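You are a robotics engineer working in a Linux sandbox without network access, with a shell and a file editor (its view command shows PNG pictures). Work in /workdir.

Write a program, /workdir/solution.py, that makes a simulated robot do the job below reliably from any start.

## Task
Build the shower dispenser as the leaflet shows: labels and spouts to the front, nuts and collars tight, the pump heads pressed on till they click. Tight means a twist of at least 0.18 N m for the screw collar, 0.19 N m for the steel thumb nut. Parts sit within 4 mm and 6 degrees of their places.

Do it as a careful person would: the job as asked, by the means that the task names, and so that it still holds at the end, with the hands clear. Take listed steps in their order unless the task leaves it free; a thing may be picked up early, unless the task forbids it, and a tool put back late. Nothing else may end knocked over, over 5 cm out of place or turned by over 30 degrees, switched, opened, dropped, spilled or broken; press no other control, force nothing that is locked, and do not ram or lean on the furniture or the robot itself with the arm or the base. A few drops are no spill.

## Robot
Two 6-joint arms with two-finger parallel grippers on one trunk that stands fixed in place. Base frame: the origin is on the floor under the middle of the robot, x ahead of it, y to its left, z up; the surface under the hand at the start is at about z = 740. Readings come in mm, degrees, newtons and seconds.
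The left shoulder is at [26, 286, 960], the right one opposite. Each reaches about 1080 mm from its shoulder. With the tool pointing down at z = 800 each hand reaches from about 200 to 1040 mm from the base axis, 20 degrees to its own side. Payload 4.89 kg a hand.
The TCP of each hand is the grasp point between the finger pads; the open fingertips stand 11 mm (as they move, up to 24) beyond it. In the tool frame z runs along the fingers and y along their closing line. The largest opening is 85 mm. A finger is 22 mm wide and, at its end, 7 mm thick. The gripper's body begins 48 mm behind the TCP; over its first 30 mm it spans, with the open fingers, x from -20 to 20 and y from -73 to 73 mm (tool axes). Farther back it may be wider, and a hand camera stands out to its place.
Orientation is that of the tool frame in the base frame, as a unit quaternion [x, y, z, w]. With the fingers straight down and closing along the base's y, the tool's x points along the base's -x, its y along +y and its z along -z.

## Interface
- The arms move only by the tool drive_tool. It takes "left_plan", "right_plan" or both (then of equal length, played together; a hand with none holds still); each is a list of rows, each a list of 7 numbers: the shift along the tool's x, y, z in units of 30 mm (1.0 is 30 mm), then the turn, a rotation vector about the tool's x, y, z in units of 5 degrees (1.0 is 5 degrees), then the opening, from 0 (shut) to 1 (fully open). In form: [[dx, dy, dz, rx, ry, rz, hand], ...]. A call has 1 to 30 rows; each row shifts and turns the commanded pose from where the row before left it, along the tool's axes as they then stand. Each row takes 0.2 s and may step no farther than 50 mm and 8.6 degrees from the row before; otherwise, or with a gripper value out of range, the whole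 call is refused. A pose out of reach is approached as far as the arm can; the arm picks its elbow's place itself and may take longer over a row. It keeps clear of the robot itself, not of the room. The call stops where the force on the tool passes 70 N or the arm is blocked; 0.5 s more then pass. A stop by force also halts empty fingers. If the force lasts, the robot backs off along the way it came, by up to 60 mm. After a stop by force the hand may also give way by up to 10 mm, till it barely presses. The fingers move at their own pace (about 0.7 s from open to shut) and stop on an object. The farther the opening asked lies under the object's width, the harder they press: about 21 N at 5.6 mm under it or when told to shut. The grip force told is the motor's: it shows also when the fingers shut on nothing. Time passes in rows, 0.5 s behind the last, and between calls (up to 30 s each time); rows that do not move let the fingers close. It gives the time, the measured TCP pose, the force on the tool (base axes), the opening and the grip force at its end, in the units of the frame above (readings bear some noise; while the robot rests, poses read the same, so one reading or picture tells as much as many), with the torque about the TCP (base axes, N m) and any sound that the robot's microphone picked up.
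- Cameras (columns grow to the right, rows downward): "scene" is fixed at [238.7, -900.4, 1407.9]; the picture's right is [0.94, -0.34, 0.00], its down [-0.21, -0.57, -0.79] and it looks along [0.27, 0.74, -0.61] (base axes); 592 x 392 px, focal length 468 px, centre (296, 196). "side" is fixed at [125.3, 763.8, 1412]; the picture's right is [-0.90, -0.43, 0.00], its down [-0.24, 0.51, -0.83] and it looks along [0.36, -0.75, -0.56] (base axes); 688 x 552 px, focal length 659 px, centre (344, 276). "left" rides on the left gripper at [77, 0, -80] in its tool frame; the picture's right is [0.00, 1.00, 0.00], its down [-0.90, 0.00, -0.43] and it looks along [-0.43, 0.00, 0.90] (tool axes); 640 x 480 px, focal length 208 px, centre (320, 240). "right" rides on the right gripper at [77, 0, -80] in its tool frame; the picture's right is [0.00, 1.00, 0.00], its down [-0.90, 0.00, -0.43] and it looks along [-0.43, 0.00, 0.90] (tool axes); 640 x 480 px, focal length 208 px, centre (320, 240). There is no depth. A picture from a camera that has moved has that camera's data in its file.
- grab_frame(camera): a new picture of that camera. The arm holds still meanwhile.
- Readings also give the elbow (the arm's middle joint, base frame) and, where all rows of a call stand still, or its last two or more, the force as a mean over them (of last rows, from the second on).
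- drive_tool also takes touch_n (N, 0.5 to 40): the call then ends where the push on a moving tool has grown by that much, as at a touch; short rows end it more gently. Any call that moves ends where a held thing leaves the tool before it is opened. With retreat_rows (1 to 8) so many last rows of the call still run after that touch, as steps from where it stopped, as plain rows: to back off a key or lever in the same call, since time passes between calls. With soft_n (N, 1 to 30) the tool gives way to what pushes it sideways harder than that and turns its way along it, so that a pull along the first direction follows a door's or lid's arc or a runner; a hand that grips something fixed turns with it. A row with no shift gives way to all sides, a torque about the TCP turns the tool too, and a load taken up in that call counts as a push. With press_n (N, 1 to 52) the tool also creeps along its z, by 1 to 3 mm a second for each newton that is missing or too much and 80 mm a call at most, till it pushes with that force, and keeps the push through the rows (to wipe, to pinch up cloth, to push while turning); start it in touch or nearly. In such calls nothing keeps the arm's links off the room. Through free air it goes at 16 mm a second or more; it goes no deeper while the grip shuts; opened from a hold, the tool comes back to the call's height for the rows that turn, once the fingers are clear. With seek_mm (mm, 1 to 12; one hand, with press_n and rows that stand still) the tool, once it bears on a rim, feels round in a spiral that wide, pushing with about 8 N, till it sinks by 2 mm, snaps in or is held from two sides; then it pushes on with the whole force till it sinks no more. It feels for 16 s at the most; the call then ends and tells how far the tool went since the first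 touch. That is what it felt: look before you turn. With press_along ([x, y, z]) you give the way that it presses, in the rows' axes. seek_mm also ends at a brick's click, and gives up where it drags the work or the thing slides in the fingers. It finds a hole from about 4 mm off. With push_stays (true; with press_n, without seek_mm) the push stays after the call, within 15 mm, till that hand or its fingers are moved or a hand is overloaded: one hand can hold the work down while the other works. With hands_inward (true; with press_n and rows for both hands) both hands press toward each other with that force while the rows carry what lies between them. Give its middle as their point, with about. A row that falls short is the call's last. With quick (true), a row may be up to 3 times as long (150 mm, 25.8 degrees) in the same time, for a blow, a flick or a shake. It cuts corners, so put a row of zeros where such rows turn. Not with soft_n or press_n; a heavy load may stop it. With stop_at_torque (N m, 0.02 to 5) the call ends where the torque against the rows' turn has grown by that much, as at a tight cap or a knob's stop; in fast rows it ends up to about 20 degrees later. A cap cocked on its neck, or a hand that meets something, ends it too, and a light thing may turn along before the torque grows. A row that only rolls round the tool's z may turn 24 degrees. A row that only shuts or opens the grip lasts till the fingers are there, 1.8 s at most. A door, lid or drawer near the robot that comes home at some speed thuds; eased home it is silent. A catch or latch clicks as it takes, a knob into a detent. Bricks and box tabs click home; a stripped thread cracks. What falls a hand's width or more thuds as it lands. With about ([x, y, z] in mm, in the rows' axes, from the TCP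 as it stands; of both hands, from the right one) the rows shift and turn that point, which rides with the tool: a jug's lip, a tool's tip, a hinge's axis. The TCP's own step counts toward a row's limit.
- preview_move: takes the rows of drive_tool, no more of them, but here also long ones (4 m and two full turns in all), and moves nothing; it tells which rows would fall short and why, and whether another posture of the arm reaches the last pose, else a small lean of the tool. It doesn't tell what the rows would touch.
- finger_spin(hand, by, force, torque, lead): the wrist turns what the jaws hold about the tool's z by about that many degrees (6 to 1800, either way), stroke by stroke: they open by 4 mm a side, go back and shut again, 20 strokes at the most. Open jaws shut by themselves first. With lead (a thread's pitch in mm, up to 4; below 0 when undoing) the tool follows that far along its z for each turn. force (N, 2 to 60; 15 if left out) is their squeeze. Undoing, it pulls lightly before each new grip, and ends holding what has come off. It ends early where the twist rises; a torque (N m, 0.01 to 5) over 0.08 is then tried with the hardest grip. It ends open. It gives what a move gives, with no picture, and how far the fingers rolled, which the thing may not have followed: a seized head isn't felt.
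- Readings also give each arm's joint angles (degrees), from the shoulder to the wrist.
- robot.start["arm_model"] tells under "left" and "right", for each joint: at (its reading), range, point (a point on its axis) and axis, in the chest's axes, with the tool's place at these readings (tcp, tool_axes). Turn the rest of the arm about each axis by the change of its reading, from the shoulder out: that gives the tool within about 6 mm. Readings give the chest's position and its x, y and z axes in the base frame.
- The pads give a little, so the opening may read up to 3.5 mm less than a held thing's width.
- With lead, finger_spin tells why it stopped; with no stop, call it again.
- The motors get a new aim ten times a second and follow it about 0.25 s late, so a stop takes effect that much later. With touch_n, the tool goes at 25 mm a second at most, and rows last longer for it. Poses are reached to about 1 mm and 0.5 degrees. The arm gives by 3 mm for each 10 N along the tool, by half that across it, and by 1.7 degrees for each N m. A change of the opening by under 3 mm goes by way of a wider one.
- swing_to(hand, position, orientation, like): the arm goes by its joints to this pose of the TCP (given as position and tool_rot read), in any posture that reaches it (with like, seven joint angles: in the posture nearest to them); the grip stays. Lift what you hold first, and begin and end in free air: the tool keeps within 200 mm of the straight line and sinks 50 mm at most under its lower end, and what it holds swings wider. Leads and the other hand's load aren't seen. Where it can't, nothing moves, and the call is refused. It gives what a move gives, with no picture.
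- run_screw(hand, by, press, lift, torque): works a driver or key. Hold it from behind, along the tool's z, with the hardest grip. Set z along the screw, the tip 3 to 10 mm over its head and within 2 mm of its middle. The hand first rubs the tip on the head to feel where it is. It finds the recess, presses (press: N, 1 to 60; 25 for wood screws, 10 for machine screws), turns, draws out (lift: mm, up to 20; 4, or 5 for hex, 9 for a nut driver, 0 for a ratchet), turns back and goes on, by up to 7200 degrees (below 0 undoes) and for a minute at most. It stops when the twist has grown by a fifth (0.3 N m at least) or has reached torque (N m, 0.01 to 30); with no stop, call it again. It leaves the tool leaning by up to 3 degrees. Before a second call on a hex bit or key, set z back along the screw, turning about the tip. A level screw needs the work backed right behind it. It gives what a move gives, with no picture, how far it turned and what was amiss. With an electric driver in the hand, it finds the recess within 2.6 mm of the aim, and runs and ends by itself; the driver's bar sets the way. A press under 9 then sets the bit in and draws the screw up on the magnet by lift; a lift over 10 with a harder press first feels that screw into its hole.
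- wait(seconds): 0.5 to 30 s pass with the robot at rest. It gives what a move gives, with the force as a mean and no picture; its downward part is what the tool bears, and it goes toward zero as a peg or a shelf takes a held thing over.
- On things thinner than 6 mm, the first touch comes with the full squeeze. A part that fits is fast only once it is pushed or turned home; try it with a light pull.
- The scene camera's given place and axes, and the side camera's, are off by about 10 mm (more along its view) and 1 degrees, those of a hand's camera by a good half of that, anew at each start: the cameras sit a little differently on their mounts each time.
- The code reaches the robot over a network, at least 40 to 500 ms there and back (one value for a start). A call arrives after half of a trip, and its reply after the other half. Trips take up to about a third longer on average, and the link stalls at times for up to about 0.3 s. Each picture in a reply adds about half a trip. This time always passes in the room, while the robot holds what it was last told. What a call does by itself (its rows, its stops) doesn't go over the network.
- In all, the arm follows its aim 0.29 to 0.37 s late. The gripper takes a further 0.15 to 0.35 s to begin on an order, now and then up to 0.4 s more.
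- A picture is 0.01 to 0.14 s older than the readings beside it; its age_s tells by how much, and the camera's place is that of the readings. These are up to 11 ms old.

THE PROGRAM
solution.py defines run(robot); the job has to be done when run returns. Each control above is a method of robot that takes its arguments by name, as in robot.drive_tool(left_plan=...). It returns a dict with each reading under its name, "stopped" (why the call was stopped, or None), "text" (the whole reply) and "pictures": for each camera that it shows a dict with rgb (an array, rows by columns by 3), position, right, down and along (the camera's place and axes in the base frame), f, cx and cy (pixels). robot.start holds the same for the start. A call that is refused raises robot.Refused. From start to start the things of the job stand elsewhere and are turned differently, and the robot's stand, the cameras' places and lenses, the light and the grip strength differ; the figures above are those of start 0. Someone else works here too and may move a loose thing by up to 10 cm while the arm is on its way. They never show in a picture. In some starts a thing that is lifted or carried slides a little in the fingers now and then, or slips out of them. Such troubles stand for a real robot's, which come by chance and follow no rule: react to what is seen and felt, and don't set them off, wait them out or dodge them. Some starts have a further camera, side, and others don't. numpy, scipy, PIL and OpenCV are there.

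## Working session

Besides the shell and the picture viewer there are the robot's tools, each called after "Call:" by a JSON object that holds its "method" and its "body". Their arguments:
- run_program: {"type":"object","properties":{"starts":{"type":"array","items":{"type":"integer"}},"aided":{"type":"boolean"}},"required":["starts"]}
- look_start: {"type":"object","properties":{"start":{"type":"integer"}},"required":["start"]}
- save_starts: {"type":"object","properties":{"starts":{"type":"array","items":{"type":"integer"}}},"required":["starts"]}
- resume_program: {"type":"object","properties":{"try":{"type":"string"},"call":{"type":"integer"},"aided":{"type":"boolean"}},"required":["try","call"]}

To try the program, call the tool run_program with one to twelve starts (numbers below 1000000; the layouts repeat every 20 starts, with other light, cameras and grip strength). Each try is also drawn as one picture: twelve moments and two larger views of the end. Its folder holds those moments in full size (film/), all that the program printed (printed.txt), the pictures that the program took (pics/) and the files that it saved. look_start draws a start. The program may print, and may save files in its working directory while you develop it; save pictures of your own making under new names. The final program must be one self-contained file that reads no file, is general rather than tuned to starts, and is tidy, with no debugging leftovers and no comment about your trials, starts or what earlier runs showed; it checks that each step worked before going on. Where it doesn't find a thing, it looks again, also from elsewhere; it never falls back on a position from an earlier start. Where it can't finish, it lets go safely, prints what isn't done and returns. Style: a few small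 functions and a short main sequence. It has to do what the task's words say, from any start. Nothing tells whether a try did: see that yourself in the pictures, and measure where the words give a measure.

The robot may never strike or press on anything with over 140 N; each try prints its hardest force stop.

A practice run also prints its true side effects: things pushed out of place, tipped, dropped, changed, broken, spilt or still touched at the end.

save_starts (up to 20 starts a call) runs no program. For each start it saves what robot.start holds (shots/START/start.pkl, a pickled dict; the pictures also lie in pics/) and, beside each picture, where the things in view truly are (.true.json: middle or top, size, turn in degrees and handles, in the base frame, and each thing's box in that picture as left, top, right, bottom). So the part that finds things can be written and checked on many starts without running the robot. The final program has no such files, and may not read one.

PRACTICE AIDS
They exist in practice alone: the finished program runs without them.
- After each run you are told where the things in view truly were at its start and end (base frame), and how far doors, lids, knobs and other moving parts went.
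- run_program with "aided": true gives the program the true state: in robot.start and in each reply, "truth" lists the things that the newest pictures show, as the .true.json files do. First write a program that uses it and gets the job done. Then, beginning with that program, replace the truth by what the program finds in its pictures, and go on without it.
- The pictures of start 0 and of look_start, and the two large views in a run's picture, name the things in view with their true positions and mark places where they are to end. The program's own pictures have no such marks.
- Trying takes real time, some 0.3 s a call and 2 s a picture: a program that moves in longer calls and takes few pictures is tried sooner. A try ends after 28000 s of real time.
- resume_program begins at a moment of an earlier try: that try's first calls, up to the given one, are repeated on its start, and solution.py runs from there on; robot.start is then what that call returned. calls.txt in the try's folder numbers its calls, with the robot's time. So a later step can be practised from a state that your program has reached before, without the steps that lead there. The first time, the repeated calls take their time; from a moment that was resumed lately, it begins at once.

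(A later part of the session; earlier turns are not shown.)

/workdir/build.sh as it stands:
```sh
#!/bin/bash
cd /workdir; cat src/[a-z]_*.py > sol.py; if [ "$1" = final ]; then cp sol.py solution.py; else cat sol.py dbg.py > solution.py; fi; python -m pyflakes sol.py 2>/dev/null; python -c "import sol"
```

```bash
cd /workdir; cat src/e_*.py; cat x3.py; cat t16.py
```

```text
# ---------------------------------------------------------------- handling one part

# tips: the fingertips' height over the part's foot; width: as gripped; wide, loose: the openings to take it and
# to let it go; turns: the hand's yaws on it; spins: the yaws that it may have in its place; stops: heights over
# its place at which to take aim; proud: how far over its place it rests before it is screwed or pressed home
Handling = namedtuple('Handling', 'tips width wide loose turns spins stops proud')
HANDLING = {
    'bottle': Handling(64, 50, 72, 60, SIDES, (0,), (24,), 0),
    'bar': Handling(1.5, 40, 54, 50, (0, 180), (0, 180), (32,), 0),
    'nut': Handling(2.5, 24, 44, 36, ANY, ANY, (21,), 6),
    'pump': Handling(97, 12, 34, 30, ANY, ANY, (97, 42), 0),
    'collar': Handling(3, 33, 52, 44, ANY, ANY, (48, 20), 6),
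    'head': Handling(3, 24, 44, 36, ANY[4:9] + ANY[16:21], (0,), (14,), 5),
}
# Where a part that has fallen over can be taken, the best first: the place on its axis,
# its width there, and how far past the axis the fingertips reach.
WAISTS = {
    'bottle': [*((z, 50, depth) for depth in (14, 2, -12) for z in (62, 40, 18)), (101, 24, 6)],
    'bar': [(4, 40, 2.5)],
    'nut': [(9.5, 24, 5), (9.5, 24, 2)],
    'pump': [(110.5, 12, 6), (110.5, 12, 2.5), (80, 15, 3)],
    'collar': [(9, 33, 7), (9, 33, 2.5)],
    'head': [(-2, 24, 2), (-4, 24, 2), (8, 24, 3)],
}
LENGTHWISE = (15, 47.5, 3)  # a head, from its back to the tip of its spout
# pose: the hand's, in the part's frame; flaw: how much worse it is than the best hold
Hold = namedtuple('Hold', 'pose width wide flaw')
# goal: the part's pose at the end; on the way to a seat, its pose against that seat
Route = namedtuple('Route', 'arm hold goal')


def from_above(kind, turn):
    how = HANDLING[kind]
    return Hold(frame(z=how.tips + fingertip(how.width), yaw=turn) @ DOWN, how.width, how.wide, 0)


def off_table(hand, width):
    """The hand's pose, raised as far as its fingers need to clear the table."""
    lowest = min(apply(hand, fingers(opening))[:, 2].min() for opening in (width, width + 12))
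    return raised(hand, max(0, TABLE + 1 - lowest))


def holds(part, pose, aslant):
    """The ways to take the part in this pose: from above if it stands, else aslant, or by its two ends."""
    turns, height, found = HANDLING[part.kind].turns, part.shape.height, []
    if tilt_of(pose) < 3 and not aslant:
        return [from_above(part.kind, turn) for turn in turns]
    ways = [(frame(yaw=turn) @ DOWN @ nudge([0, 0, 0, 0, lean, 0]), WAISTS[part.kind])
            for turn, lean in product({*SIDES, *turns[::2]}, range(-180, 180, 18))]
    if height < 30:
        ways += [(frame(yaw=turn) @ nudge([0, 0, 0, side, 0, 0]), [(height / 2, height, 5)]) for turn in ANY for side in (90, -90)]
    if part.kind == 'head':
        ways += [(frame(0, -11.7, 0, turn) @ DOWN @ nudge([0, 0, 0, 0, lean, 0]), [LENGTHWISE])
                 for turn, lean in product((0, 180), range(-180, 180, 18))]
    for way, waists in ways:
        for rank, (z, width, depth) in enumerate(waists if (pose @ way)[2, 2] < -0.5 else ()):
            hand = pose @ frame(z=z) @ way @ frame(z=depth - fingertip(width))
            hold = inv(pose) @ off_table(hand, width)
            lift = (pose @ hold - hand)[2, 3]
            if lift < 10 and part.shape.distance(apply(hold, np.vstack([fingers(width + 3), HOUSING]))).min() > 0.2:
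                found.append(Hold(hold, width, width + 12, 0.2 * rank))
    return found


def rate(bench, arm, part, hand, opening):
    """How well the hand can hold the part there: its clearance on the way down, less a little for awkwardness."""
    leans = hand[2, 2] > -0.99
    if hand[2, 2] > -0.5 or not arm.reaches(raised(hand, HANDLING[part.kind].stops[0] + 10)) or leans and arm.cramped(hand):
        return -np.inf
    body, rises = arm.body(hand), range(0, 100 if leans else 1, 12)
    points = np.vstack([body, apply(hand, fingers(opening))])
    swept = np.vstack([points + [0, 0, rise] for rise in rises])
    room = min(bench.clearance(swept, part, least=12), body[:, 2].min() - TABLE - 5)
    return room - abs(arm.twist(hand)) / 200 - max(0, 1 - arm.spare(hand) / 100) - (1 + hand[2, 2]) - 3 * abs(hand[2, 1])


def takes(bench, part, pose, aslant=False):
    """The ways in which an arm can take the part in this pose, each as (rating, arm, hold), the best first."""
    rated = []
    for hold in holds(part, pose, aslant):
        hand = pose @ hold.pose
        misses = sum(alike(hand, miss) for miss in part.misses)
        rated += [(rate(bench, arm, part, hand, hold.wide) - hold.flaw - 2 * misses, arm, hold) for arm in bench.arms]
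    return sorted((way for way in rated if way[0] > 0.5), key=itemgetter(0), reverse=True)


def plan(bench, part, start, seat):
    """The best route for taking the part from start to this seat, or None."""
    how, best = HANDLING[part.kind], (2, None)
    for take, arm, hold in takes(bench, part, start):
        for spin in (frame(yaw=yaw) for yaw in how.spins if 0.9 * take + 1.1 > best[0]):
            put = rate(bench, arm, part, seat @ spin @ hold.pose, how.loose)
            best = max(best, (0.8 * min(take, put) + 0.1 * (take + put), Route(arm, hold, spin)), key=itemgetter(0))
    return best[1]


def free_spots(bench, part):
    """Places of bare table, those midway between the arms first."""
    poses, spots = [frame(x, y, TABLE) for x in np.arange(bench.brink(), 750, 30) for y in range(-420, 421, 30)], []
    for pose in sorted(poses, key=lambda pose: -min(arm.spare(pose @ DOWN) for arm in bench.arms)):
        if all(apart(pose, other) > 50 for other in (part.middle, *part.stops, *spots)):
            if bench.clearance(apply(pose, np.vstack([dots(part.shape.radius, 10), [0, 0, 10]])), part) > 35:
                spots.append(pose)
    return spots[:12]


def detours(bench, part):
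    """Routes to bare table: first those that leave the part upright, then those that leave it on its side."""
    spots, ways = free_spots(bench, part), takes(bench, part, part.pose, aslant=True)
    for angle, (_, arm, hold) in product((90, -90) if part.kind == 'pump' else (0, 90, -90), ways):
        lie = part.shape.laid(hold.pose[:3, int(abs(hold.pose[2, 1]) < 0.5)] * angle)
        for spot in spots if (lie @ hold.pose)[2, 2] < -0.5 else ():
            goals = [spot @ frame(yaw=yaw) @ lie for yaw in ANY]
            rated = [(rate(bench, arm, part, off_table(goal @ hold.pose, hold.width), 85), goal) for goal in goals]
            for put, goal in sorted(rated, key=itemgetter(0), reverse=True):
                if put > 8 and bench.clearance(apply(goal, part.shape.points), part) > 20:
                    yield Route(arm, hold, goal)


def inspect(bench, arm, part):
    """Goes over the part and finds it precisely, from other sides too if need be."""
    for twist in (0, 60, -60):
        bench.go(arm, bench.vantage(arm, part.middle, max(930, part.top + 90), twist=twist))
        view = arm.look()
        if bench.spot(part, [view]):
            return bench.watch(view, part)
        if part.stands:
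            bench.spot(part, [view], 120, 180)
    raise Trouble(f'the {part.kind} is not where it was')


def regard(arm, view):
    """Measures how the held part sits in the fingers; tells how far it has slid sideways. One view can't tell a
    small part's slide toward the camera from one along the fingers, so only long parts are fitted freely."""
    part, before, trials = arm.held, arm.held.pose, []
    for z in (0, 3, -3, 7, 12, 18):
        part.pose = arm.pose @ frame(z=z) @ arm.grip
        turn = 10 * (part.kind in ('bottle', 'bar'))
        trials.append((fit(part, [view], slack=(0, 0, 4, 0, 0, turn), about=arm.pose) - 0.05 * bool(z), part.pose))
    share, part.pose = max([(0.35, before), *trials], key=itemgetter(0))
    pose = part.pose
    if part.kind not in ('bottle', 'bar', 'pump') or refit(part, [view], slack=(4, 0.5, 4, 0, 2, turn), about=arm.pose) < share + 0.1:
        part.pose = pose
    arm.grip = inv(arm.pose) @ part.pose
    ends = part.shape.outline(np.zeros(3))[:, 0]
    return np.linalg.norm((apply(part.pose, ends) - apply(before, ends))[:, :2], axis=1).max()


def overlap(part, hand):
    """How far the fingers of the hand in this pose reach below the part's top."""
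    return part.top - apply(hand, fingers(HANDLING[part.kind].width))[:, 2].min()


def grasp(bench, arm, part, hold):
    hand = part.pose @ hold.pose
    over = overlap(part, hand) + 12
    arm.opening = hold.wide
    bench.go(arm, raised(hand, over + 25))
    if not bench.spot(part, [arm.look()], turn=25) or not alike(hand, part.pose @ hold.pose):
        part.misses.append(hand)
        raise Trouble(f'the {part.kind} is not seen where it was')
    hand = part.pose @ hold.pose
    arm.settle(raised(hand, over), 1)
    arm.move(raised(hand, 1), step=5, touch_n=8)
    if arm.pose[2, 3] - hand[2, 3] < 4.5:
        arm.settle(hand, 0.8)
        arm.set_opening(0)
    if abs(arm.width - hold.width) > 4:
        part.misses.append(hand)
        raise Trouble(f'the fingers have missed the {part.kind}')
    view = arm.look()
    part.pose = arm.pose @ frame(0, (inv(hold.pose) - inv(arm.pose) @ part.pose)[1, 3]) @ inv(arm.pose) @ part.pose
    refit(part, [view], slack=(1.2, 0.5, 0, 0, 0, 3 * (part.kind in ('bottle', 'bar'))), about=arm.pose)
    arm.hold(part)


def take(bench, arm, part, hold):
    grasp(bench, arm, part, hold)
    part.origin, arm.clicked = part.pose, False
    if arm.move(raised(arm.pose, 10), step=5, touch_n=20)['stopped']:
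        arm.held = None
        raise Trouble(f'the {part.kind} is held fast')
    arm.move(raised(arm.pose, HANDLING[part.kind].stops[0]), step=12)


def let_go(arm, part, opening=0):
    """Opens the fingers and lifts them clear of the part."""
    arm.held = None
    arm.set_opening(opening or max(HANDLING[part.kind].loose, arm.gripped + 10))
    arm.move(raised(arm.pose, overlap(part, arm.pose) + 25), step=15)


def offer(bench, arm, goal):
    """Brings the held part down onto goal; tells how far over it the part has come to rest."""
    part, how = arm.held, HANDLING[arm.held.kind]

    def aim(height):
        return raised(goal, height) @ inv(arm.grip)

    def height():
        return part.pose[2, 3] - goal[2, 3]

    bench.go(arm, aim(how.stops[0] + 25))
    regard(arm, arm.look())
    for stop, following in zip(how.stops, (*how.stops[1:], -2)):
        for _ in range(4):
            arm.settle(aim(stop))
            if regard(arm, arm.look()) < 0.6:
                break
        arm.lower(aim(following), 5)
        if height() > max(following, how.proud, 4) + 2.5:
            arm.drive([np.eye(4)] * 3, press_n=6, seek_mm=3, press_along=(-arm.pose[2, :3]).tolist())
            arm.lower(raised(arm.pose, min(-0.5, following - height())), 5)
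        if height() > max(following, how.proud, 4) + 2.5:
            break
    return height()


def set_down(bench, arm, goal, opening=0):
    part = arm.held
    offer(bench, arm, off_table(goal @ inv(arm.grip), arm.width) @ arm.grip)
    let_go(arm, part, opening)
    part.pose = goal


def locate_assembly(bench, arm):
    """Finds the bracket with all that is on it, looking square across it."""
    for back in (80, 30, 110):
        pose = bench.bracket.pose
        bench.go(arm, bench.vantage(arm, pose, 950, back, yaw_of(pose) + np.array([90, -90])))
        view = arm.look()
        if bench.spot_assembly(view):
            return
        bench.spot_assembly(view, 120, 60)
    raise Trouble('the bracket does not show clearly')


def sight(bench, route, place):
    """Takes a small part near its place and finds the assembly from there; tells whether it could."""
    arm = route.arm
    hand = raised(bench.seat(place) @ route.goal @ route.hold.pose, HANDLING[arm.held.kind].stops[0] + 55)
    bench.go(arm, bench.vantage(arm, hand, hand[2, 3], 15, [yaw_of(hand)]))
    return bench.spot_assembly(arm.look())


def insert(bench, route, place):
    """Puts the held part in its place, as far as it goes by itself, and keeps hold of it."""
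    arm, part, how = route.arm, route.arm.held, HANDLING[route.arm.held.kind]
    for attempt in range(3):
        if attempt or part.kind not in ('bottle', 'bar') and not sight(bench, route, place):
            locate_assembly(bench, arm)
        height = offer(bench, arm, bench.seat(place) @ route.goal)
        if height < max(how.proud, 4) + 2.5:
            return
        arm.move(raised(arm.pose, how.stops[0] + 15 - height), step=10)
    raise Trouble(f'the {part.kind} does not go into its place')


def leads_on(bench, part, pose, place):
    """Whether the part, put down in this pose, would be a step nearer to its place."""
    if part.stands or part.kind == 'pump':
        return bool(plan(bench, part, pose, bench.seat(place)))
    righting = (rating for rating, _, hold in takes(bench, part, pose) if hold.pose[2, 2] < -0.5 and hold.pose[2, 0] > 0)
    return tilt_of(pose) < 3 or next(righting, 0) > 9


def way_out(bench, part):
    """The level shift that frees the part best from what stands beside it; small loose parts may be shoved aside."""
    points = apply(part.pose, part.shape.points)
    small = [thing for thing in bench.things if thing.kind in ('nut', 'collar', 'head') and not thing.place]

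    def merit(shift):
        room = sum(bench.clearance(points + shift * share, part, *small) / share for share in (0.25, 0.5, 1))
        return room - apart(frame(*shift) @ part.middle, MIDDLE) / 2

    return max((shift for shift in dots(50, 0) if shift[0] > min(0, bench.brink() - part.middle[0, 3])), key=merit)


def drag(bench, part):
    """Draws a part that the fingers can't get round out into the open, with their tips on it; tells whether it could."""
    solids, shift = part.shape.solids, way_out(bench, part)
    top = frame(*part.shape.over(part.pose, solids[[solids[:, 3:6].prod(1).argmax()], :3])[0])
    hands = [top @ frame(yaw=yaw) @ DOWN @ nudge([0, 0, 0, 0, lean, 0]) @ frame(11 * np.sign(lean), 0, -fingertip(0))
             for yaw, lean in product(ANY, (0, 18, -18, 36, -36))]
    rating, arm, hand = max(((min(rate(bench, arm, part, pose, 0) for pose in (hand, frame(*shift) @ hand)), arm, hand)
                             for arm, hand in product(bench.arms, hands)), key=itemgetter(0))
    if rating < 0 or part.middle[2, 3] > TABLE + 60:
        return False
    arm.opening = 0
    bench.go(arm, raised(hand, 50))
    arm.settle(raised(hand, 12), 1)
    arm.lower(raised(hand, -8), 4)
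    arm.move(frame(*shift) @ arm.pose, step=5, press_n=6, press_along=(-arm.pose[2, :3]).tolist())
    arm.move(raised(arm.pose, 70), step=15)
    return True


def relay(bench, part, place):
    """Puts the part where a hand can take it on from: on bare table, an upright pump in a free bottle."""
    if part.kind == 'pump' and part.stands:
        for neck in ((x, place[1]) for x in POCKETS):
            vacant = all(apart(bench.seat(neck), pump.pose) > 20 for pump in bench.all('pump'))
            route = vacant and plan(bench, part, part.pose, bench.seat(neck))
            if route and plan(bench, part, bench.seat(neck), bench.seat(place)):
                take(bench, route.arm, part, route.hold)
                insert(bench, route, neck)
                let_go(route.arm, part)
                part.pose = bench.seat(neck)
                return
    else:
        routes = [*islice(detours(bench, part), 100)]
        for arm, hold, goal in chain((route for route in routes if leads_on(bench, part, route.goal, place)), routes):
            part.stops.append(goal)
            take(bench, arm, part, hold)
            set_down(bench, arm, goal, 85)
            return part.stands or bench.find(part)
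        if drag(bench, part):
            return bench.find(part)
    raise Trouble(f'no hand can get at the {part.kind}')


def bring(bench, part, place):
    """Takes the part to its place, by way of other spots if need be; gives the arm that holds it."""
    for _ in range(4):
        route = plan(bench, part, part.pose, bench.seat(place))
        arm = route.arm if route else bench.nearest_arm(part.pose)
        arm.opening = 85.0 if part.kind in ('bottle', 'bar') else HANDLING[part.kind].wide + 10
        if part.kind in ('bottle', 'bar'):
            locate_assembly(bench, arm)
        inspect(bench, arm, part)
        if part.kind in ('pump', 'bar') or part.stands and (part.kind != 'bottle' or bench.face_label(arm, part)):
            if route := plan(bench, part, part.pose, bench.seat(place)):
                take(bench, route.arm, part, route.hold)
                insert(bench, route, place)
                return route.arm
        relay(bench, part, place)
    raise Trouble(f'no hand can bring the {part.kind} to its place')

# ======== experiment: let parts fall on purpose during the job
_drive = Arm.drive; _X = dict(rng=None, plan={})
def _dropping(arm, steps, **options):
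    part = arm.held
    if _S['t'] > CAP: raise RuntimeError('time cap of the test')
    if _X['rng'] is None and arm.mount.any(): _X['rng'] = np.random.default_rng(int(abs(arm.mount[0]) * 1e4))
    if part and not options and len(steps) > 1:
        rng = _X['rng']
        if id(part) not in _X['plan']:
            _X['plan'][id(part)] = rng.uniform(20, 250 if part.kind == 'bar' else 420) if rng.random() < CHANCE.get(part.kind, 0) else 1e9
        way = np.cumsum([np.linalg.norm(s[:3, 3]) for s in steps]); left = _X['plan'][id(part)]
        if way[-1] > left:
            k = int(np.searchsorted(way, left)); _X['plan'][id(part)] = 1e9
            rows = [[*s[:3, 3] / 30, *Rotation.from_matrix(s[:3, :3]).as_rotvec(degrees=True) / 5, 0 if i < k - 1 else (arm.width + 25) / 85] for i, s in enumerate(steps[:k + 2][:30])]
            arm.read(arm.robot.drive_tool(**{arm.name + '_plan': np.array(rows).tolist()}))
            arm.held = None; _log('DROP', part.kind, _fmt(part.pose))
            raise Trouble(f'the {part.kind} was let fall')
        _X['plan'][id(part)] = left - way[-1]
    return _drive(arm, steps, **options)
Arm.drive = _dropping
_install = install
def install(bench, part, place):
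    if part.kind == STOP: raise Trouble('end of test')
    _install(bench, part, place)
from t3 import *
from t12 import truth_of
import time
from rp import fmt
for spec in sys.argv[1:]:
    r,ns=spec.split(':');run='037_start'+r if len(r)==3 else r
    for n,k,c,p0,p,q,others,opt,views,truth in pickle.load(open(f'runs/{run}/snaps.pkl','rb')):
        if 'identify' not in opt or str(n) not in ns.split(','): continue
        O=things_of(others);t=Thing(k,p0,c);t0=time.process_time();q1,t.pose=identify(t,O,[mkview(run,v) for v in views],opt['identify'])
        m=apply(t.pose,[0,-11.7*(k=='head'),t.shape.height/2]);T=min(truth_of(k,truth,O,c),key=lambda x:np.linalg.norm(m-x['centre']))
        print(r,n,k,opt['identify'],f'was {q:.2f} now {q1:.2f}',fmt(t.pose),'err',(m-T['centre']).round(),T['tilt'],f'{time.process_time()-t0:.0f}s',flush=True)
```

```bash
cd /workdir; ./build.sh final; cat dbg.py | head -90; grep -n "" runs/039_start445/log.txt | tail -120 | cut -c1-200
```

```text
# ======== development logging
import time as _time, traceback as _tb, pickle as _pk
_LOG = open('log.txt', 'w', buffering=1); _S = dict(t=0, truth=[], n=0, snaps=[])
def _log(*a): print(f"[{_S['t']:.0f} #{_S['n']}]", *a, file=_LOG)
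def _fmt(p): return f"({p[0,3]:.1f},{p[1,3]:.1f},{p[2,3]:.1f} y{yaw_of(p):.1f} t{tilt_of(p):.1f})"
def _true(thing):
    c = apply(thing.pose, [0, {'head': -11.7, 'bracket': 2}.get(thing.kind, 0), thing.shape.height / 2])
    T = [t for t in _S['truth'] if [k for k in ('bracket','bottle','bar','nut','collar','head','pump','leaflet','') if k in t['name']][0] == thing.kind]
    if not T: return ''
    t = min(T, key=lambda t: np.linalg.norm(c - t['centre']))
    return f" err{np.round(c - t['centre'], 1).tolist()} Tyaw {t['yaw']} Ttilt {t['tilt']}"
class _Robot:
    def __init__(s, r): s.r = r; s.start = r.start; s.Refused = r.Refused
    def __getattr__(s, name):
        f = getattr(s.r, name)
        def call(**k):
            r = f(**k); _S['n'] += 1
            if 'time' in r: _S['t'] = r['time']
            if name == 'grab_frame': _S['truth'] = r.get('truth', [])
            opts = {a: b for a, b in k.items() if 'plan' not in a}
            if name != 'grab_frame':
                h = k.get('hand') or ('left' if 'left_plan' in k else 'right')
                extra = [l for l in r['text'].split('\n') if not l.startswith(('left_', 'right_', 'chest', 'time', 'left joints', 'right joints', 'truth'))]
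                if opts or extra:
                    _log('   ', h[0], name if name != 'drive_tool' else '', opts, r[h + '_position'], 'F', r[h + '_ft_force'], 'w', r[h + '_gripper_width'], ' | '.join(extra).replace("the force on the tool changed by as much as was asked; the commanded pose now lies on the row's line, as far along as the tool got", 'TOUCH')[:330])
            return r
        return call
def _wrap(owner, name, after=None, before=None):
    f = getattr(owner, name) if owner else globals()[name]
    def g(*a, **k):
        if before: _log(name, before(*a, **k))
        r = f(*a, **k)
        if after: _log(name, after(r, *a, **k))
        return r
    setattr(owner, name, g) if owner else globals().__setitem__(name, g)
_refit = refit
def refit(thing, views, others=(), **k):
    p0 = thing.pose; q = _refit(thing, views, others, **k); _S['q'] = round(q, 2)
    _S['snaps'].append((_S['n'], thing.kind, thing.colour, p0, thing.pose, q, [(o.kind, o.pose, o.colour, o.place) for o in others], k, [(v.n, v.tool, v.width, v.mount_, v.given) for v in views], _S['truth']))
    return q
_scan = scan
def scan(*a, **k):
    _S['q'] = None
    for i, p in enumerate(_scan(*a, **k)):
        if not i: _S['sc'] = round(p[0], 2)
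        yield p
_identify = identify
def identify(part, others, views, reach):
    n = len(_S['snaps']); p0 = part.pose; r = _identify(part, others, views, reach); del _S['snaps'][n:]
    _S['snaps'].append((_S['n'], part.kind, part.colour, p0, r[1], r[0], [(o.kind, o.pose, o.colour, o.place) for o in others], dict(identify=reach), [(v.n, v.tool, v.width, v.mount_, v.given) for v in views], _S['truth']))
    _log('identify', part.kind, reach, f"q {r[0]:.2f}", _fmt(r[1]), _true(Thing(part.kind, r[1]))); return r
_vi = View.__init__
def _init(s, picture, mount):
    _vi(s, picture, mount); s.n, s.tool, s.width, s.mount_ = picture['n'], picture['tool'], picture['width'], np.copy(mount)
View.__init__ = _init
_pic = Arm.picture
Arm.picture = lambda s: _pic(s) | {'n': f"{_S['n']:03d}_{s.name}"}
_wrap(Bench, 'spot', after=lambda r, b, t, v, reach=12, *a, **k: f"{t.kind} r{reach} {r} sc {_S['sc']} q {_S['q']} {_fmt(t.pose)}{_true(t)}")
_wrap(Bench, 'find', before=lambda b, t: t.kind)
_wrap(Bench, 'calibrate', after=lambda r, b, arm, p: f"{arm.name} {arm.mount.round(2).tolist()} {r and _fmt(r.pose)}")
_wrap(Bench, 'take_stock', after=lambda r, b, v: ' '.join(f"{t.kind}{_fmt(t.pose)}" for t in b.things))
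_wrap(None, 'print_on', after=lambda r, b, side, *a: f"{side} {r}")
def _g(arm):
    g = arm.grip @ frame(z=HANDLING[arm.held.kind].tips + fingertip(HANDLING[arm.held.kind].width)); z = g[:3, 2]
    return f"in hand {g[:3,3].round(1).tolist()} lean x{np.degrees(z[0]):.1f} y{np.degrees(z[1]):.1f} turn {yaw_of(inv(arm.grip)):.1f}"
_wrap(None, 'regard', after=lambda r, arm, v: f"{arm.held.kind} slid {r:.1f} sc 0 q {fit(Thing(arm.held.kind, arm.held.pose), [v], slack=(.01,0,0,0,0,0), reaches=(1.2,)):.2f} w {arm.width} {_g(arm)} {_fmt(arm.held.pose)}{_true(arm.held)}")
_wrap(Bench, 'spot_assembly', after=lambda r, b, v, reach=8, *a: f"r{reach} {r} sc {_S['sc']} q {_S['q']} {_fmt(b.bracket.pose)}{_true(b.bracket)}")
_wrap(None, 'install', before=lambda b, p, pl: f"==== {p.kind} {p.colour} {_fmt(p.pose)} -> {pl} {_fmt(b.seat(pl))}")
_wrap(None, 'grasp', before=lambda b, arm, p, hold: f"{arm.name} {_fmt(hold.pose)} w{hold.width} hand {_fmt(p.pose @ hold.pose)} twist {arm.twist(p.pose @ hold.pose):.0f}")
_wrap(None, 'set_down', before=lambda b, arm, goal, *a: f"{_fmt(goal)} hand {_fmt(goal @ inv(arm.grip))} twist {arm.twist(goal @ inv(arm.grip)):.0f}")
_wrap(None, 'offer', after=lambda r, b, arm, goal: f"{arm.held.kind} rests {r:.1f} off {apart(arm.held.pose, goal):.1f}")
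_wrap(None, 'confirm', after=lambda r, b, arm, p, *a: f"{p.kind} {r} sc {_S['sc']} q {_S['q']}{_true(p)} yaw {yaw_of(p.pose):.1f}")
for _n in ('drag', 'relay', 'recover', 'make_room', 'point_spout'): _wrap(None, _n, before=lambda *a: '')
_print = print
def print(*a, **k):
    _print(*a, **k)
    if 'file' not in k: _log('PRINT', *a)
_run = run
def run(robot):
    try: _run(_Robot(robot))
    except Exception: _log(_tb.format_exc()); _print(_tb.format_exc()[-600:])
    _pk.dump(_S['snaps'], open('snaps.pkl', 'wb')); _log('cpu', _time.process_time())
444:[1991 #950]     l  {'touch_n': 8} [684.5, 482.9, 767.9] F [-0.2, -0.1, 0.4] w 44.5 
445:[1997 #955]     l  {'touch_n': 20} [683.3, 481.7, 776.0] F [0.3, 0.0, 0.5] w 24.3 
446:[2001 #958]     l  {} [685.4, 450.0, 899.5] F [-0.3, -0.4, 0.1] w 49.5 heard: thud
447:[2001 #958] DROP head (685.3,450.3,873.7 y-128.3 t0.4)
448:[2001 #958] PRINT Trouble: the head was let fall.
449:[2001 #958] recover 
450:[2004 #960] find head
451:[2016 #966] identify head 150 q 0.84 (803.8,424.2,753.1 y150.6 t88.0)  err[-0.2, 0.4, 0.8] Tyaw 60.0 Ttilt 90
452:[2041 #973] identify head 30 q 0.81 (803.8,424.3,751.8 y149.0 t88.9)  err[0.1, 0.3, 0.7] Tyaw 60.0 Ttilt 90
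453:[2057 #975] spot head r12 True sc 0.05 q 0.72 (804.2,424.1,751.8 y150.7 t88.9) err[0.3, 0.6, 0.7] Tyaw 60.0 Ttilt 90
454:[2057 #975] relay 
455:[2057 #975] grasp left (17.5,0.0,8.7 y-0.0 t126.0) w24 hand (812.5,421.7,769.3 y150.7 t144.6) twist 147
456:[2065 #977] spot head r12 True sc 0.05 q 0.74 (804.8,424.6,751.8 y143.3 t88.9) err[1.5, -0.8, 0.7] Tyaw 60.0 Ttilt 90
457:[2069 #980]     l  {'touch_n': 8} [812.4, 421.3, 771.1] F [-1.3, 0.7, 2.5] w 36.4 
458:[2073 #984]     l  {'touch_n': 20} [813.2, 420.6, 778.5] F [-0.4, 0.3, -0.1] w 25.1 
459:[2074 #985] set_down (534.2,-90.0,740.0 y-120.0 t0.0) hand (526.5,-105.6,747.6 y-119.7 t126.0) twist -55
460:[2089 #991] regard head slid 1.5 sc 0 q 0.43 w 25.1 in hand [25.6, -1.0, 4.7] lean x46.4 y-0.0 turn 0.3 (534.7,-90.1,792.6 y-119.8 t0.0) err[0.6, 1.8, -1.7] Tyaw -126.0 Ttilt 8
461:[2092 #995] regard head slid 0.5 sc 0 q 0.48 w 25.1 in hand [25.6, -1.0, 5.4] lean x46.4 y-0.0 turn 0.3 (534.5,-89.4,769.7 y-119.7 t0.5) err[0.3, 1.4, -2.7] Tyaw -126.0 Ttilt 8
462:[2093 #996]     l  {'touch_n': 5} [526.0, -106.6, 764.3] F [0.3, -0.2, 0.0] w 25.1 
463:[2093 #996] offer head rests -0.9 off 0.9
464:[2109 #1005] spot head r12 True sc 0.11 q 0.55 (532.8,-67.4,740.0 y-130.9 t0.0) err[1.0, 1.3, -0.4] Tyaw 150.0 Ttilt 89
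465:[2109 #1005] grasp right (0.0,0.0,26.6 y-90.0 t180.0) w24 hand (532.8,-67.4,766.6 y139.1 t180.0) twist 116
466:[2113 #1007] spot head r12 True sc 0.24 q 0.37 (539.0,-69.0,740.0 y-128.9 t0.0) err[6.9, -0.6, -0.4] Tyaw 150.0 Ttilt 89
467:[2117 #1010]     r  {'touch_n': 8} [537.9, -69.7, 767.6] F [0.8, -0.5, -0.3] w 44.6 
468:[2121 #1014]     r  {'touch_n': 20} [539.0, -67.8, 777.0] F [0.4, -0.7, 0.9] w 20.5 
469:[2129 #1019] spot_assembly r8 True sc 0.6 q 0.68 (674.2,138.7,740.0 y87.1 t0.0) err[0.2, -0.2, -0.2] Tyaw 87.0 Ttilt 0
470:[2130 #1021] regard head slid 0.0 sc 0 q 0.23 w 20.5 in hand [1.0, 1.2, 0.2] lean x-0.2 y-0.0 turn -90.0 (674.4,138.7,920.4 y86.9 t0.5) err[-8.9, 2.0, 0.0] Tyaw -3.0 Ttilt 90
471:[2133 #1025] regard head slid 0.0 sc 0 q 0.38 w 20.5 in hand [1.0, 1.2, 7.9] lean x-0.2 y-0.0 turn -90.0 (673.7,138.6,888.0 y87.4 t0.6) err[-8.6, 2.1, -8.3] Tyaw -1.0 Ttilt 89
472:[2135 #1026]     r  {'touch_n': 5} [675.1, 137.5, 915.2] F [0.1, 0.1, 3.1] w 20.5 
473:[2135 #1026] offer head rests -0.3 off 0.2
474:[2136 #1027]     r  {} [675.2, 137.6, 913.1] F [0.7, 0.2, -0.3] w 35.7 heard: thud
475:[2137 #1028] grasp right (0.0,0.0,26.6 y-90.0 t180.0) w24 hand (674.2,138.7,912.6 y-2.8 t180.0) twist -36
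476:[2139 #1030] spot head r12 True sc 0.24 q 0.39 (658.5,140.7,886.0 y3.2 t0.0) err[-30.8, -87.0, 4.6] Tyaw 87.0 Ttilt 0
477:[2139 #1030] PRINT Trouble: the head is not seen where it was.
478:[2139 #1030] recover 
479:[2139 #1030] find head
480:[2156 #1039] identify head 150 q 0.45 (678.6,216.5,881.3 y87.3 t1.2)  err[0.1, 0.0, 0.2] Tyaw 87.0 Ttilt 0
481:[2179 #1045] identify head 30 q 0.58 (678.5,216.8,881.3 y87.8 t1.3)  err[0.1, 0.1, 0.1] Tyaw 87.0 Ttilt 0
482:[2194 #1047] spot head r12 True sc 0.74 q 0.9 (678.3,216.3,881.3 y87.5 t0.0) err[0.0, -0.2, -0.0] Tyaw 87.0 Ttilt 0
483:[2194 #1047] spot head r12 True sc 0.57 q 0.96 (640.2,348.0,740.0 y-95.9 t0.0) err[0.6, 0.2, -0.4] Tyaw -96.0 Ttilt 0
484:[2194 #1047] grasp left (0.0,0.0,26.6 y-105.0 t180.0) w24 hand (678.3,216.3,907.9 y-17.5 t180.0) twist -11
485:[2195 #1049] spot head r12 True sc 0.74 q 0.84 (678.2,216.5,881.3 y87.3 t0.0) err[-0.1, -0.0, -0.0] Tyaw 87.0 Ttilt 0
486:[2199 #1052]     l  {'touch_n': 8} [678.6, 216.4, 909.0] F [-0.3, 0.5, 1.8] w 43.8 
487:[2204 #1056]     l  {'touch_n': 20} [678.9, 216.2, 918.6] F [0.7, -0.5, -0.1] w 24.3 heard: pop
488:[2208 #1061] spot_assembly r8 True sc 0.52 q 0.59 (674.1,138.5,740.0 y87.2 t0.0) err[0.1, -0.4, -0.2] Tyaw 87.0 Ttilt 0
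489:[2210 #1063] regard head slid 0.0 sc 0 q 0.77 w 24.3 in hand [-0.1, 0.2, 0.2] lean x0.0 y0.1 turn -104.9 (673.1,138.1,920.0 y86.9 t0.4) err[-0.2, 0.5, 0.6] Tyaw 87.0 Ttilt 1
490:[2216 #1070] regard head slid 0.0 sc 0 q 0.79 w 24.3 in hand [-0.1, 0.2, 0.2] lean x0.0 y0.1 turn -104.9 (673.8,138.5,895.7 y87.3 t0.0) err[-0.5, -0.1, 0.4] Tyaw 87.0 Ttilt 0
491:[2217 #1071]     l  {'touch_n': 5} [675.0, 138.2, 913.1] F [0.1, -0.1, -1.4] w 24.3 stopped in row 5 (left hand): TOUCH
492:[2217 #1071] offer head rests 5.3 off 1.1
493:[2220 #1073] grasp left (0.0,0.0,26.6 y-104.9 t180.0) w24 hand (674.1,138.5,912.6 y-17.7 t180.0) twist -5
494:[2222 #1075] spot head r12 True sc 0.74 q 0.91 (674.5,138.4,886.0 y87.4 t0.0) err[0.2, -0.1, -0.4] Tyaw 87.0 Ttilt 1
495:[2225 #1077]     l  {'touch_n': 8} [674.8, 138.1, 914.6] F [-0.6, -0.4, 0.7] w 44.3 
496:[2230 #1082]     l  {'touch_n': 19} [674.9, 138.1, 907.7] F [-1.2, 0.7, 17.1] w 24.5 heard: snap
497:[2235 #1086] spot_assembly r8 True sc 0.53 q 0.64 (674.5,138.7,740.0 y87.2 t0.0) err[0.5, -0.2, -0.2] Tyaw 87.0 Ttilt 0
498:[2235 #1086] spot head r6 True sc 0.76 q 0.91 (675.0,138.6,881.0 y87.4 t0.0) err[-0.3, 0.1, -0.4] Tyaw 87.0 Ttilt 1
499:[2235 #1086] confirm head True sc 0.76 q 0.91 err[-0.3, 0.1, -0.4] Tyaw 87.0 Ttilt 1 yaw 87.4
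500:[2235 #1086] install ==== head grey (640.2,348.0,740.0 y-95.9 t0.0) -> (-78.0, 141) (670.7,60.8,881.0 y87.2 t0.0)
501:[2238 #1089] spot head r12 True sc 0.69 q 0.93 (640.4,347.9,740.0 y-95.8 t0.0) err[0.8, 0.1, -0.4] Tyaw -96.0 Ttilt 0
502:[2238 #1089] grasp left (0.0,0.0,26.6 y-105.0 t180.0) w24 hand (640.4,347.9,766.6 y159.2 t180.0) twist 153
503:[2243 #1091] spot head r12 True sc 0.71 q 0.76 (640.1,347.9,740.0 y-95.9 t0.0) err[0.4, 0.1, -0.4] Tyaw -96.0 Ttilt 0
504:[2247 #1094]     l  {'touch_n': 8} [639.7, 348.9, 767.6] F [0.3, -0.4, -0.1] w 44.5 
505:[2251 #1098]     l  {'touch_n': 20} [640.2, 348.0, 775.6] F [0.0, 0.1, -0.4] w 24.3 
506:[2260 #1103] spot_assembly r8 True sc 0.51 q 0.58 (674.2,139.0,740.0 y87.2 t0.0) err[0.2, 0.1, -0.2] Tyaw 87.0 Ttilt 0
507:[2262 #1105] regard head slid 0.0 sc 0 q 0.85 w 24.3 in hand [0.6, 0.1, 0.3] lean x0.1 y0.0 turn -105.1 (670.9,61.6,919.9 y87.0 t0.5) err[-0.5, -0.0, -0.4] Tyaw 87.0 Ttilt 0
508:[2264 #1108] regard head slid 0.0 sc 0 q 0.83 w 24.3 in hand [0.6, 0.1, 0.2] lean x0.1 y0.0 turn -105.1 (670.7,61.3,894.8 y87.3 t0.6) err[0.4, 0.7, -0.5] Tyaw 87.0 Ttilt 0
509:[2265 #1109]     l  {'touch_n': 5} [671.3, 59.5, 913.1] F [-0.4, -0.3, -1.1] w 24.3 stopped in row 4 (left hand): TOUCH
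510:[2265 #1109] offer head rests 5.3 off 1.2
511:[2268 #1111] grasp left (0.0,0.0,26.6 y-105.1 t180.0) w24 hand (670.4,61.1,912.6 y-17.9 t180.0) twist 2
512:[2270 #1113] spot head r12 True sc 0.73 q 0.87 (670.9,60.5,886.0 y87.1 t0.0) err[-0.4, -0.1, -0.4] Tyaw 87.0 Ttilt 0
513:[2273 #1115]     l  {'touch_n': 8} [672.0, 60.1, 914.2] F [-0.5, -0.5, -0.3] w 44.7 
514:[2280 #1121]     l  {'touch_n': 19} [671.6, 59.9, 907.0] F [-3.0, -1.6, 16.1] w 24.3 heard: snap
515:[2285 #1125] spot_assembly r8 True sc 0.53 q 0.59 (674.5,138.4,740.0 y87.2 t0.0) err[0.5, -0.5, -0.2] Tyaw 87.0 Ttilt 0
516:[2285 #1125] spot head r6 True sc 0.74 q 0.9 (671.3,60.1,881.0 y87.3 t0.0) err[-0.0, -0.4, -0.4] Tyaw 87.0 Ttilt 0
517:[2285 #1125] confirm head True sc 0.74 q 0.9 err[-0.0, -0.4, -0.4] Tyaw 87.0 Ttilt 0 yaw 87.3
518:[2285 #1125] point_spout 
519:[2288 #1128] spot_assembly r8 True sc 0.55 q 0.62 (674.1,138.2,740.0 y87.2 t0.0) err[0.1, -0.7, -0.2] Tyaw 87.0 Ttilt 0
520:[2288 #1128] spot head r6 False sc 0.26 q 0.29 (677.9,216.1,881.0 y87.2 t0.0) err[2.5, 77.5, -0.4] Tyaw 87.0 Ttilt 0
521:[2289 #1130] spot_assembly r8 True sc 0.51 q 0.55 (674.0,137.7,740.0 y87.3 t0.0) err[-0.0, -1.2, -0.2] Tyaw 87.0 Ttilt 0
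522:[2289 #1130] spot head r6 False sc 0.23 q 0.26 (677.6,215.6,881.0 y87.3 t0.0) err[2.3, 77.1, -0.4] Tyaw 87.0 Ttilt 0
523:[2291 #1132] spot_assembly r8 True sc 0.51 q 0.57 (674.1,137.8,740.0 y87.3 t0.0) err[0.1, -1.1, -0.2] Tyaw 87.0 Ttilt 0
524:[2291 #1132] spot head r6 False sc 0.12 q 0.37 (677.7,215.7,881.0 y87.3 t0.0) err[2.4, 77.2, -0.4] Tyaw 87.0 Ttilt 0
525:[2291 #1132] confirm head False sc 0.12 q 0.37 err[2.4, 77.2, -0.4] Tyaw 87.0 Ttilt 0 yaw 87.3
526:[2292 #1134] spot_assembly r8 True sc 0.56 q 0.65 (674.4,138.1,740.0 y87.2 t0.0) err[0.4, -0.8, -0.2] Tyaw 87.0 Ttilt 0
527:[2292 #1134] spot head r6 True sc 0.27 q 0.35 (675.8,216.4,881.0 y-38.9 t0.0) err[-18.5, 69.3, -0.4] Tyaw 87.0 Ttilt 0
528:[2292 #1134] confirm head True sc 0.27 q 0.35 err[-18.5, 69.3, -0.4] Tyaw 87.0 Ttilt 0 yaw -38.9
529:[2292 #1134] grasp left (0.0,0.0,26.6 y-60.0 t180.0) w24 hand (675.8,216.4,907.6 y-98.9 t180.0) twist -93
530:[2296 #1136] spot head r12 True sc 0.32 q 0.42 (673.5,227.2,881.0 y-25.2 t0.0) err[-18.4, 78.6, -0.4] Tyaw 87.0 Ttilt 0
531:[2300 #1139]     l  {'touch_n': 8} [673.5, 226.8, 909.0] F [-0.3, -0.3, -0.2] w 44.1 
532:[2303 #1141] PRINT Trouble: the fingers have missed the head.
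533:[2309 #1145] spot_assembly r8 True sc 0.55 q 0.6 (674.0,138.4,740.0 y87.3 t0.0) err[-0.0, -0.5, -0.2] Tyaw 87.0 Ttilt 0
534:[2309 #1145] spot head r6 True sc 0.26 q 0.41 (675.4,220.9,881.0 y-40.1 t0.0) err[-19.2, 73.9, -0.4] Tyaw 87.0 Ttilt 0
535:[2310 #1147] spot_assembly r8 True sc 0.51 q 0.54 (673.7,137.7,740.0 y87.2 t0.0) err[-0.3, -1.2, -0.2] Tyaw 87.0 Ttilt 0
536:[2310 #1147] spot head r6 False sc 0.24 q 0.27 (677.6,215.6,881.0 y87.2 t0.0) err[2.2, 77.1, -0.4] Tyaw 87.0 Ttilt 0
537:[2312 #1149] spot_assembly r8 True sc 0.51 q 0.59 (674.2,138.0,740.0 y87.4 t0.0) err[0.2, -0.9, -0.2] Tyaw 87.0 Ttilt 0
538:[2312 #1149] spot head r6 True sc 0.12 q 0.44 (668.6,219.3,881.0 y-178.6 t0.0) err[-18.7, 93.0, -0.4] Tyaw 87.0 Ttilt 0
539:[2312 #1149] confirm head False sc 0.12 q 0.44 err[-18.7, 93.0, -0.4] Tyaw 87.0 Ttilt 0 yaw -178.6
540:[2313 #1151] spot_assembly r8 True sc 0.53 q 0.65 (674.1,138.3,740.0 y87.2 t0.0) err[0.1, -0.6, -0.2] Tyaw 87.0 Ttilt 0
541:[2313 #1151] spot head r6 True sc 0.25 q 0.33 (681.3,222.3,881.0 y170.8 t0.0) err[-3.9, 95.9, -0.4] Tyaw 87.0 Ttilt 0
542:[2315 #1153] spot_assembly r8 True sc 0.52 q 0.57 (673.8,137.8,740.0 y87.3 t0.0) err[-0.1, -1.1, -0.2] Tyaw 87.0 Ttilt 0
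543:[2315 #1153] spot head r6 True sc 0.24 q 0.36 (679.5,222.3,881.0 y178.3 t0.0) err[-7.1, 96.0, -0.4] Tyaw 87.0 Ttilt 0
544:[2316 #1155] spot_assembly r8 True sc 0.5 q 0.56 (674.3,138.1,740.0 y87.3 t0.0) err[0.3, -0.9, -0.2] Tyaw 87.0 Ttilt 0
545:[2316 #1155] spot head r6 False sc 0.11 q 0.32 (677.9,216.0,881.0 y87.3 t0.0) err[2.6, 77.4, -0.4] Tyaw 87.0 Ttilt 0
546:[2316 #1155] confirm head False sc 0.11 q 0.32 err[2.6, 77.4, -0.4] Tyaw 87.0 Ttilt 0 yaw 87.3
547:[2318 #1157] spot_assembly r8 True sc 0.55 q 0.7 (674.4,138.4,740.0 y87.3 t0.0) err[0.4, -0.5, -0.2] Tyaw 87.0 Ttilt 0
548:[2318 #1157] spot head r6 True sc 0.26 q 0.31 (677.5,218.4,881.0 y-39.8 t0.0) err[-17.0, 71.4, -0.4] Tyaw 87.0 Ttilt 0
549:[2318 #1157] confirm head True sc 0.26 q 0.31 err[-17.0, 71.4, -0.4] Tyaw 87.0 Ttilt 0 yaw -39.8
550:[2318 #1157] grasp left (0.0,0.0,26.6 y-90.0 t180.0) w24 hand (677.5,218.4,907.6 y-129.8 t180.0) twist -124
551:[2323 #1159] spot head r12 True sc 0.32 q 0.35 (687.3,228.7,881.0 y-13.2 t0.0) err[-2.4, 79.3, -0.4] Tyaw 87.0 Ttilt 0
552:[2326 #1161]     l  {'touch_n': 8} [686.6, 228.1, 908.9] F [-0.2, 0.4, -0.5] w 44.5 
553:[2330 #1164] PRINT Trouble: the fingers have missed the head.
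554:[2334 #1166] point_spout 
555:[2338 #1169] spot_assembly r8 True sc 0.58 q 0.63 (673.8,138.4,740.0 y87.2 t0.0) err[-0.2, -0.5, -0.2] Tyaw 87.0 Ttilt 0
556:[2338 #1169] spot head r6 True sc 0.66 q 0.78 (675.1,138.3,881.0 y87.8 t0.0) err[-0.2, -0.2, -0.4] Tyaw 87.0 Ttilt 0
557:[2338 #1169] confirm head True sc 0.66 q 0.78 err[-0.2, -0.2, -0.4] Tyaw 87.0 Ttilt 0 yaw 87.8
558:[2338 #1169] point_spout 
559:[2339 #1171] spot_assembly r8 True sc 0.56 q 0.59 (673.6,138.1,740.0 y87.1 t0.0) err[-0.4, -0.8, -0.2] Tyaw 87.0 Ttilt 0
560:[2339 #1171] spot head r6 True sc 0.71 q 0.82 (670.8,59.3,881.0 y87.7 t0.0) err[-0.5, -1.2, -0.4] Tyaw 87.0 Ttilt 0
561:[2339 #1171] confirm head True sc 0.71 q 0.82 err[-0.5, -1.2, -0.4] Tyaw 87.0 Ttilt 0 yaw 87.7
562:[2339 #1171] PRINT The dispenser is not finished: not all spouts are seen to point to the front. Still to fit: nothing.
563:[2346 #1175] cpu 273.055570389
```

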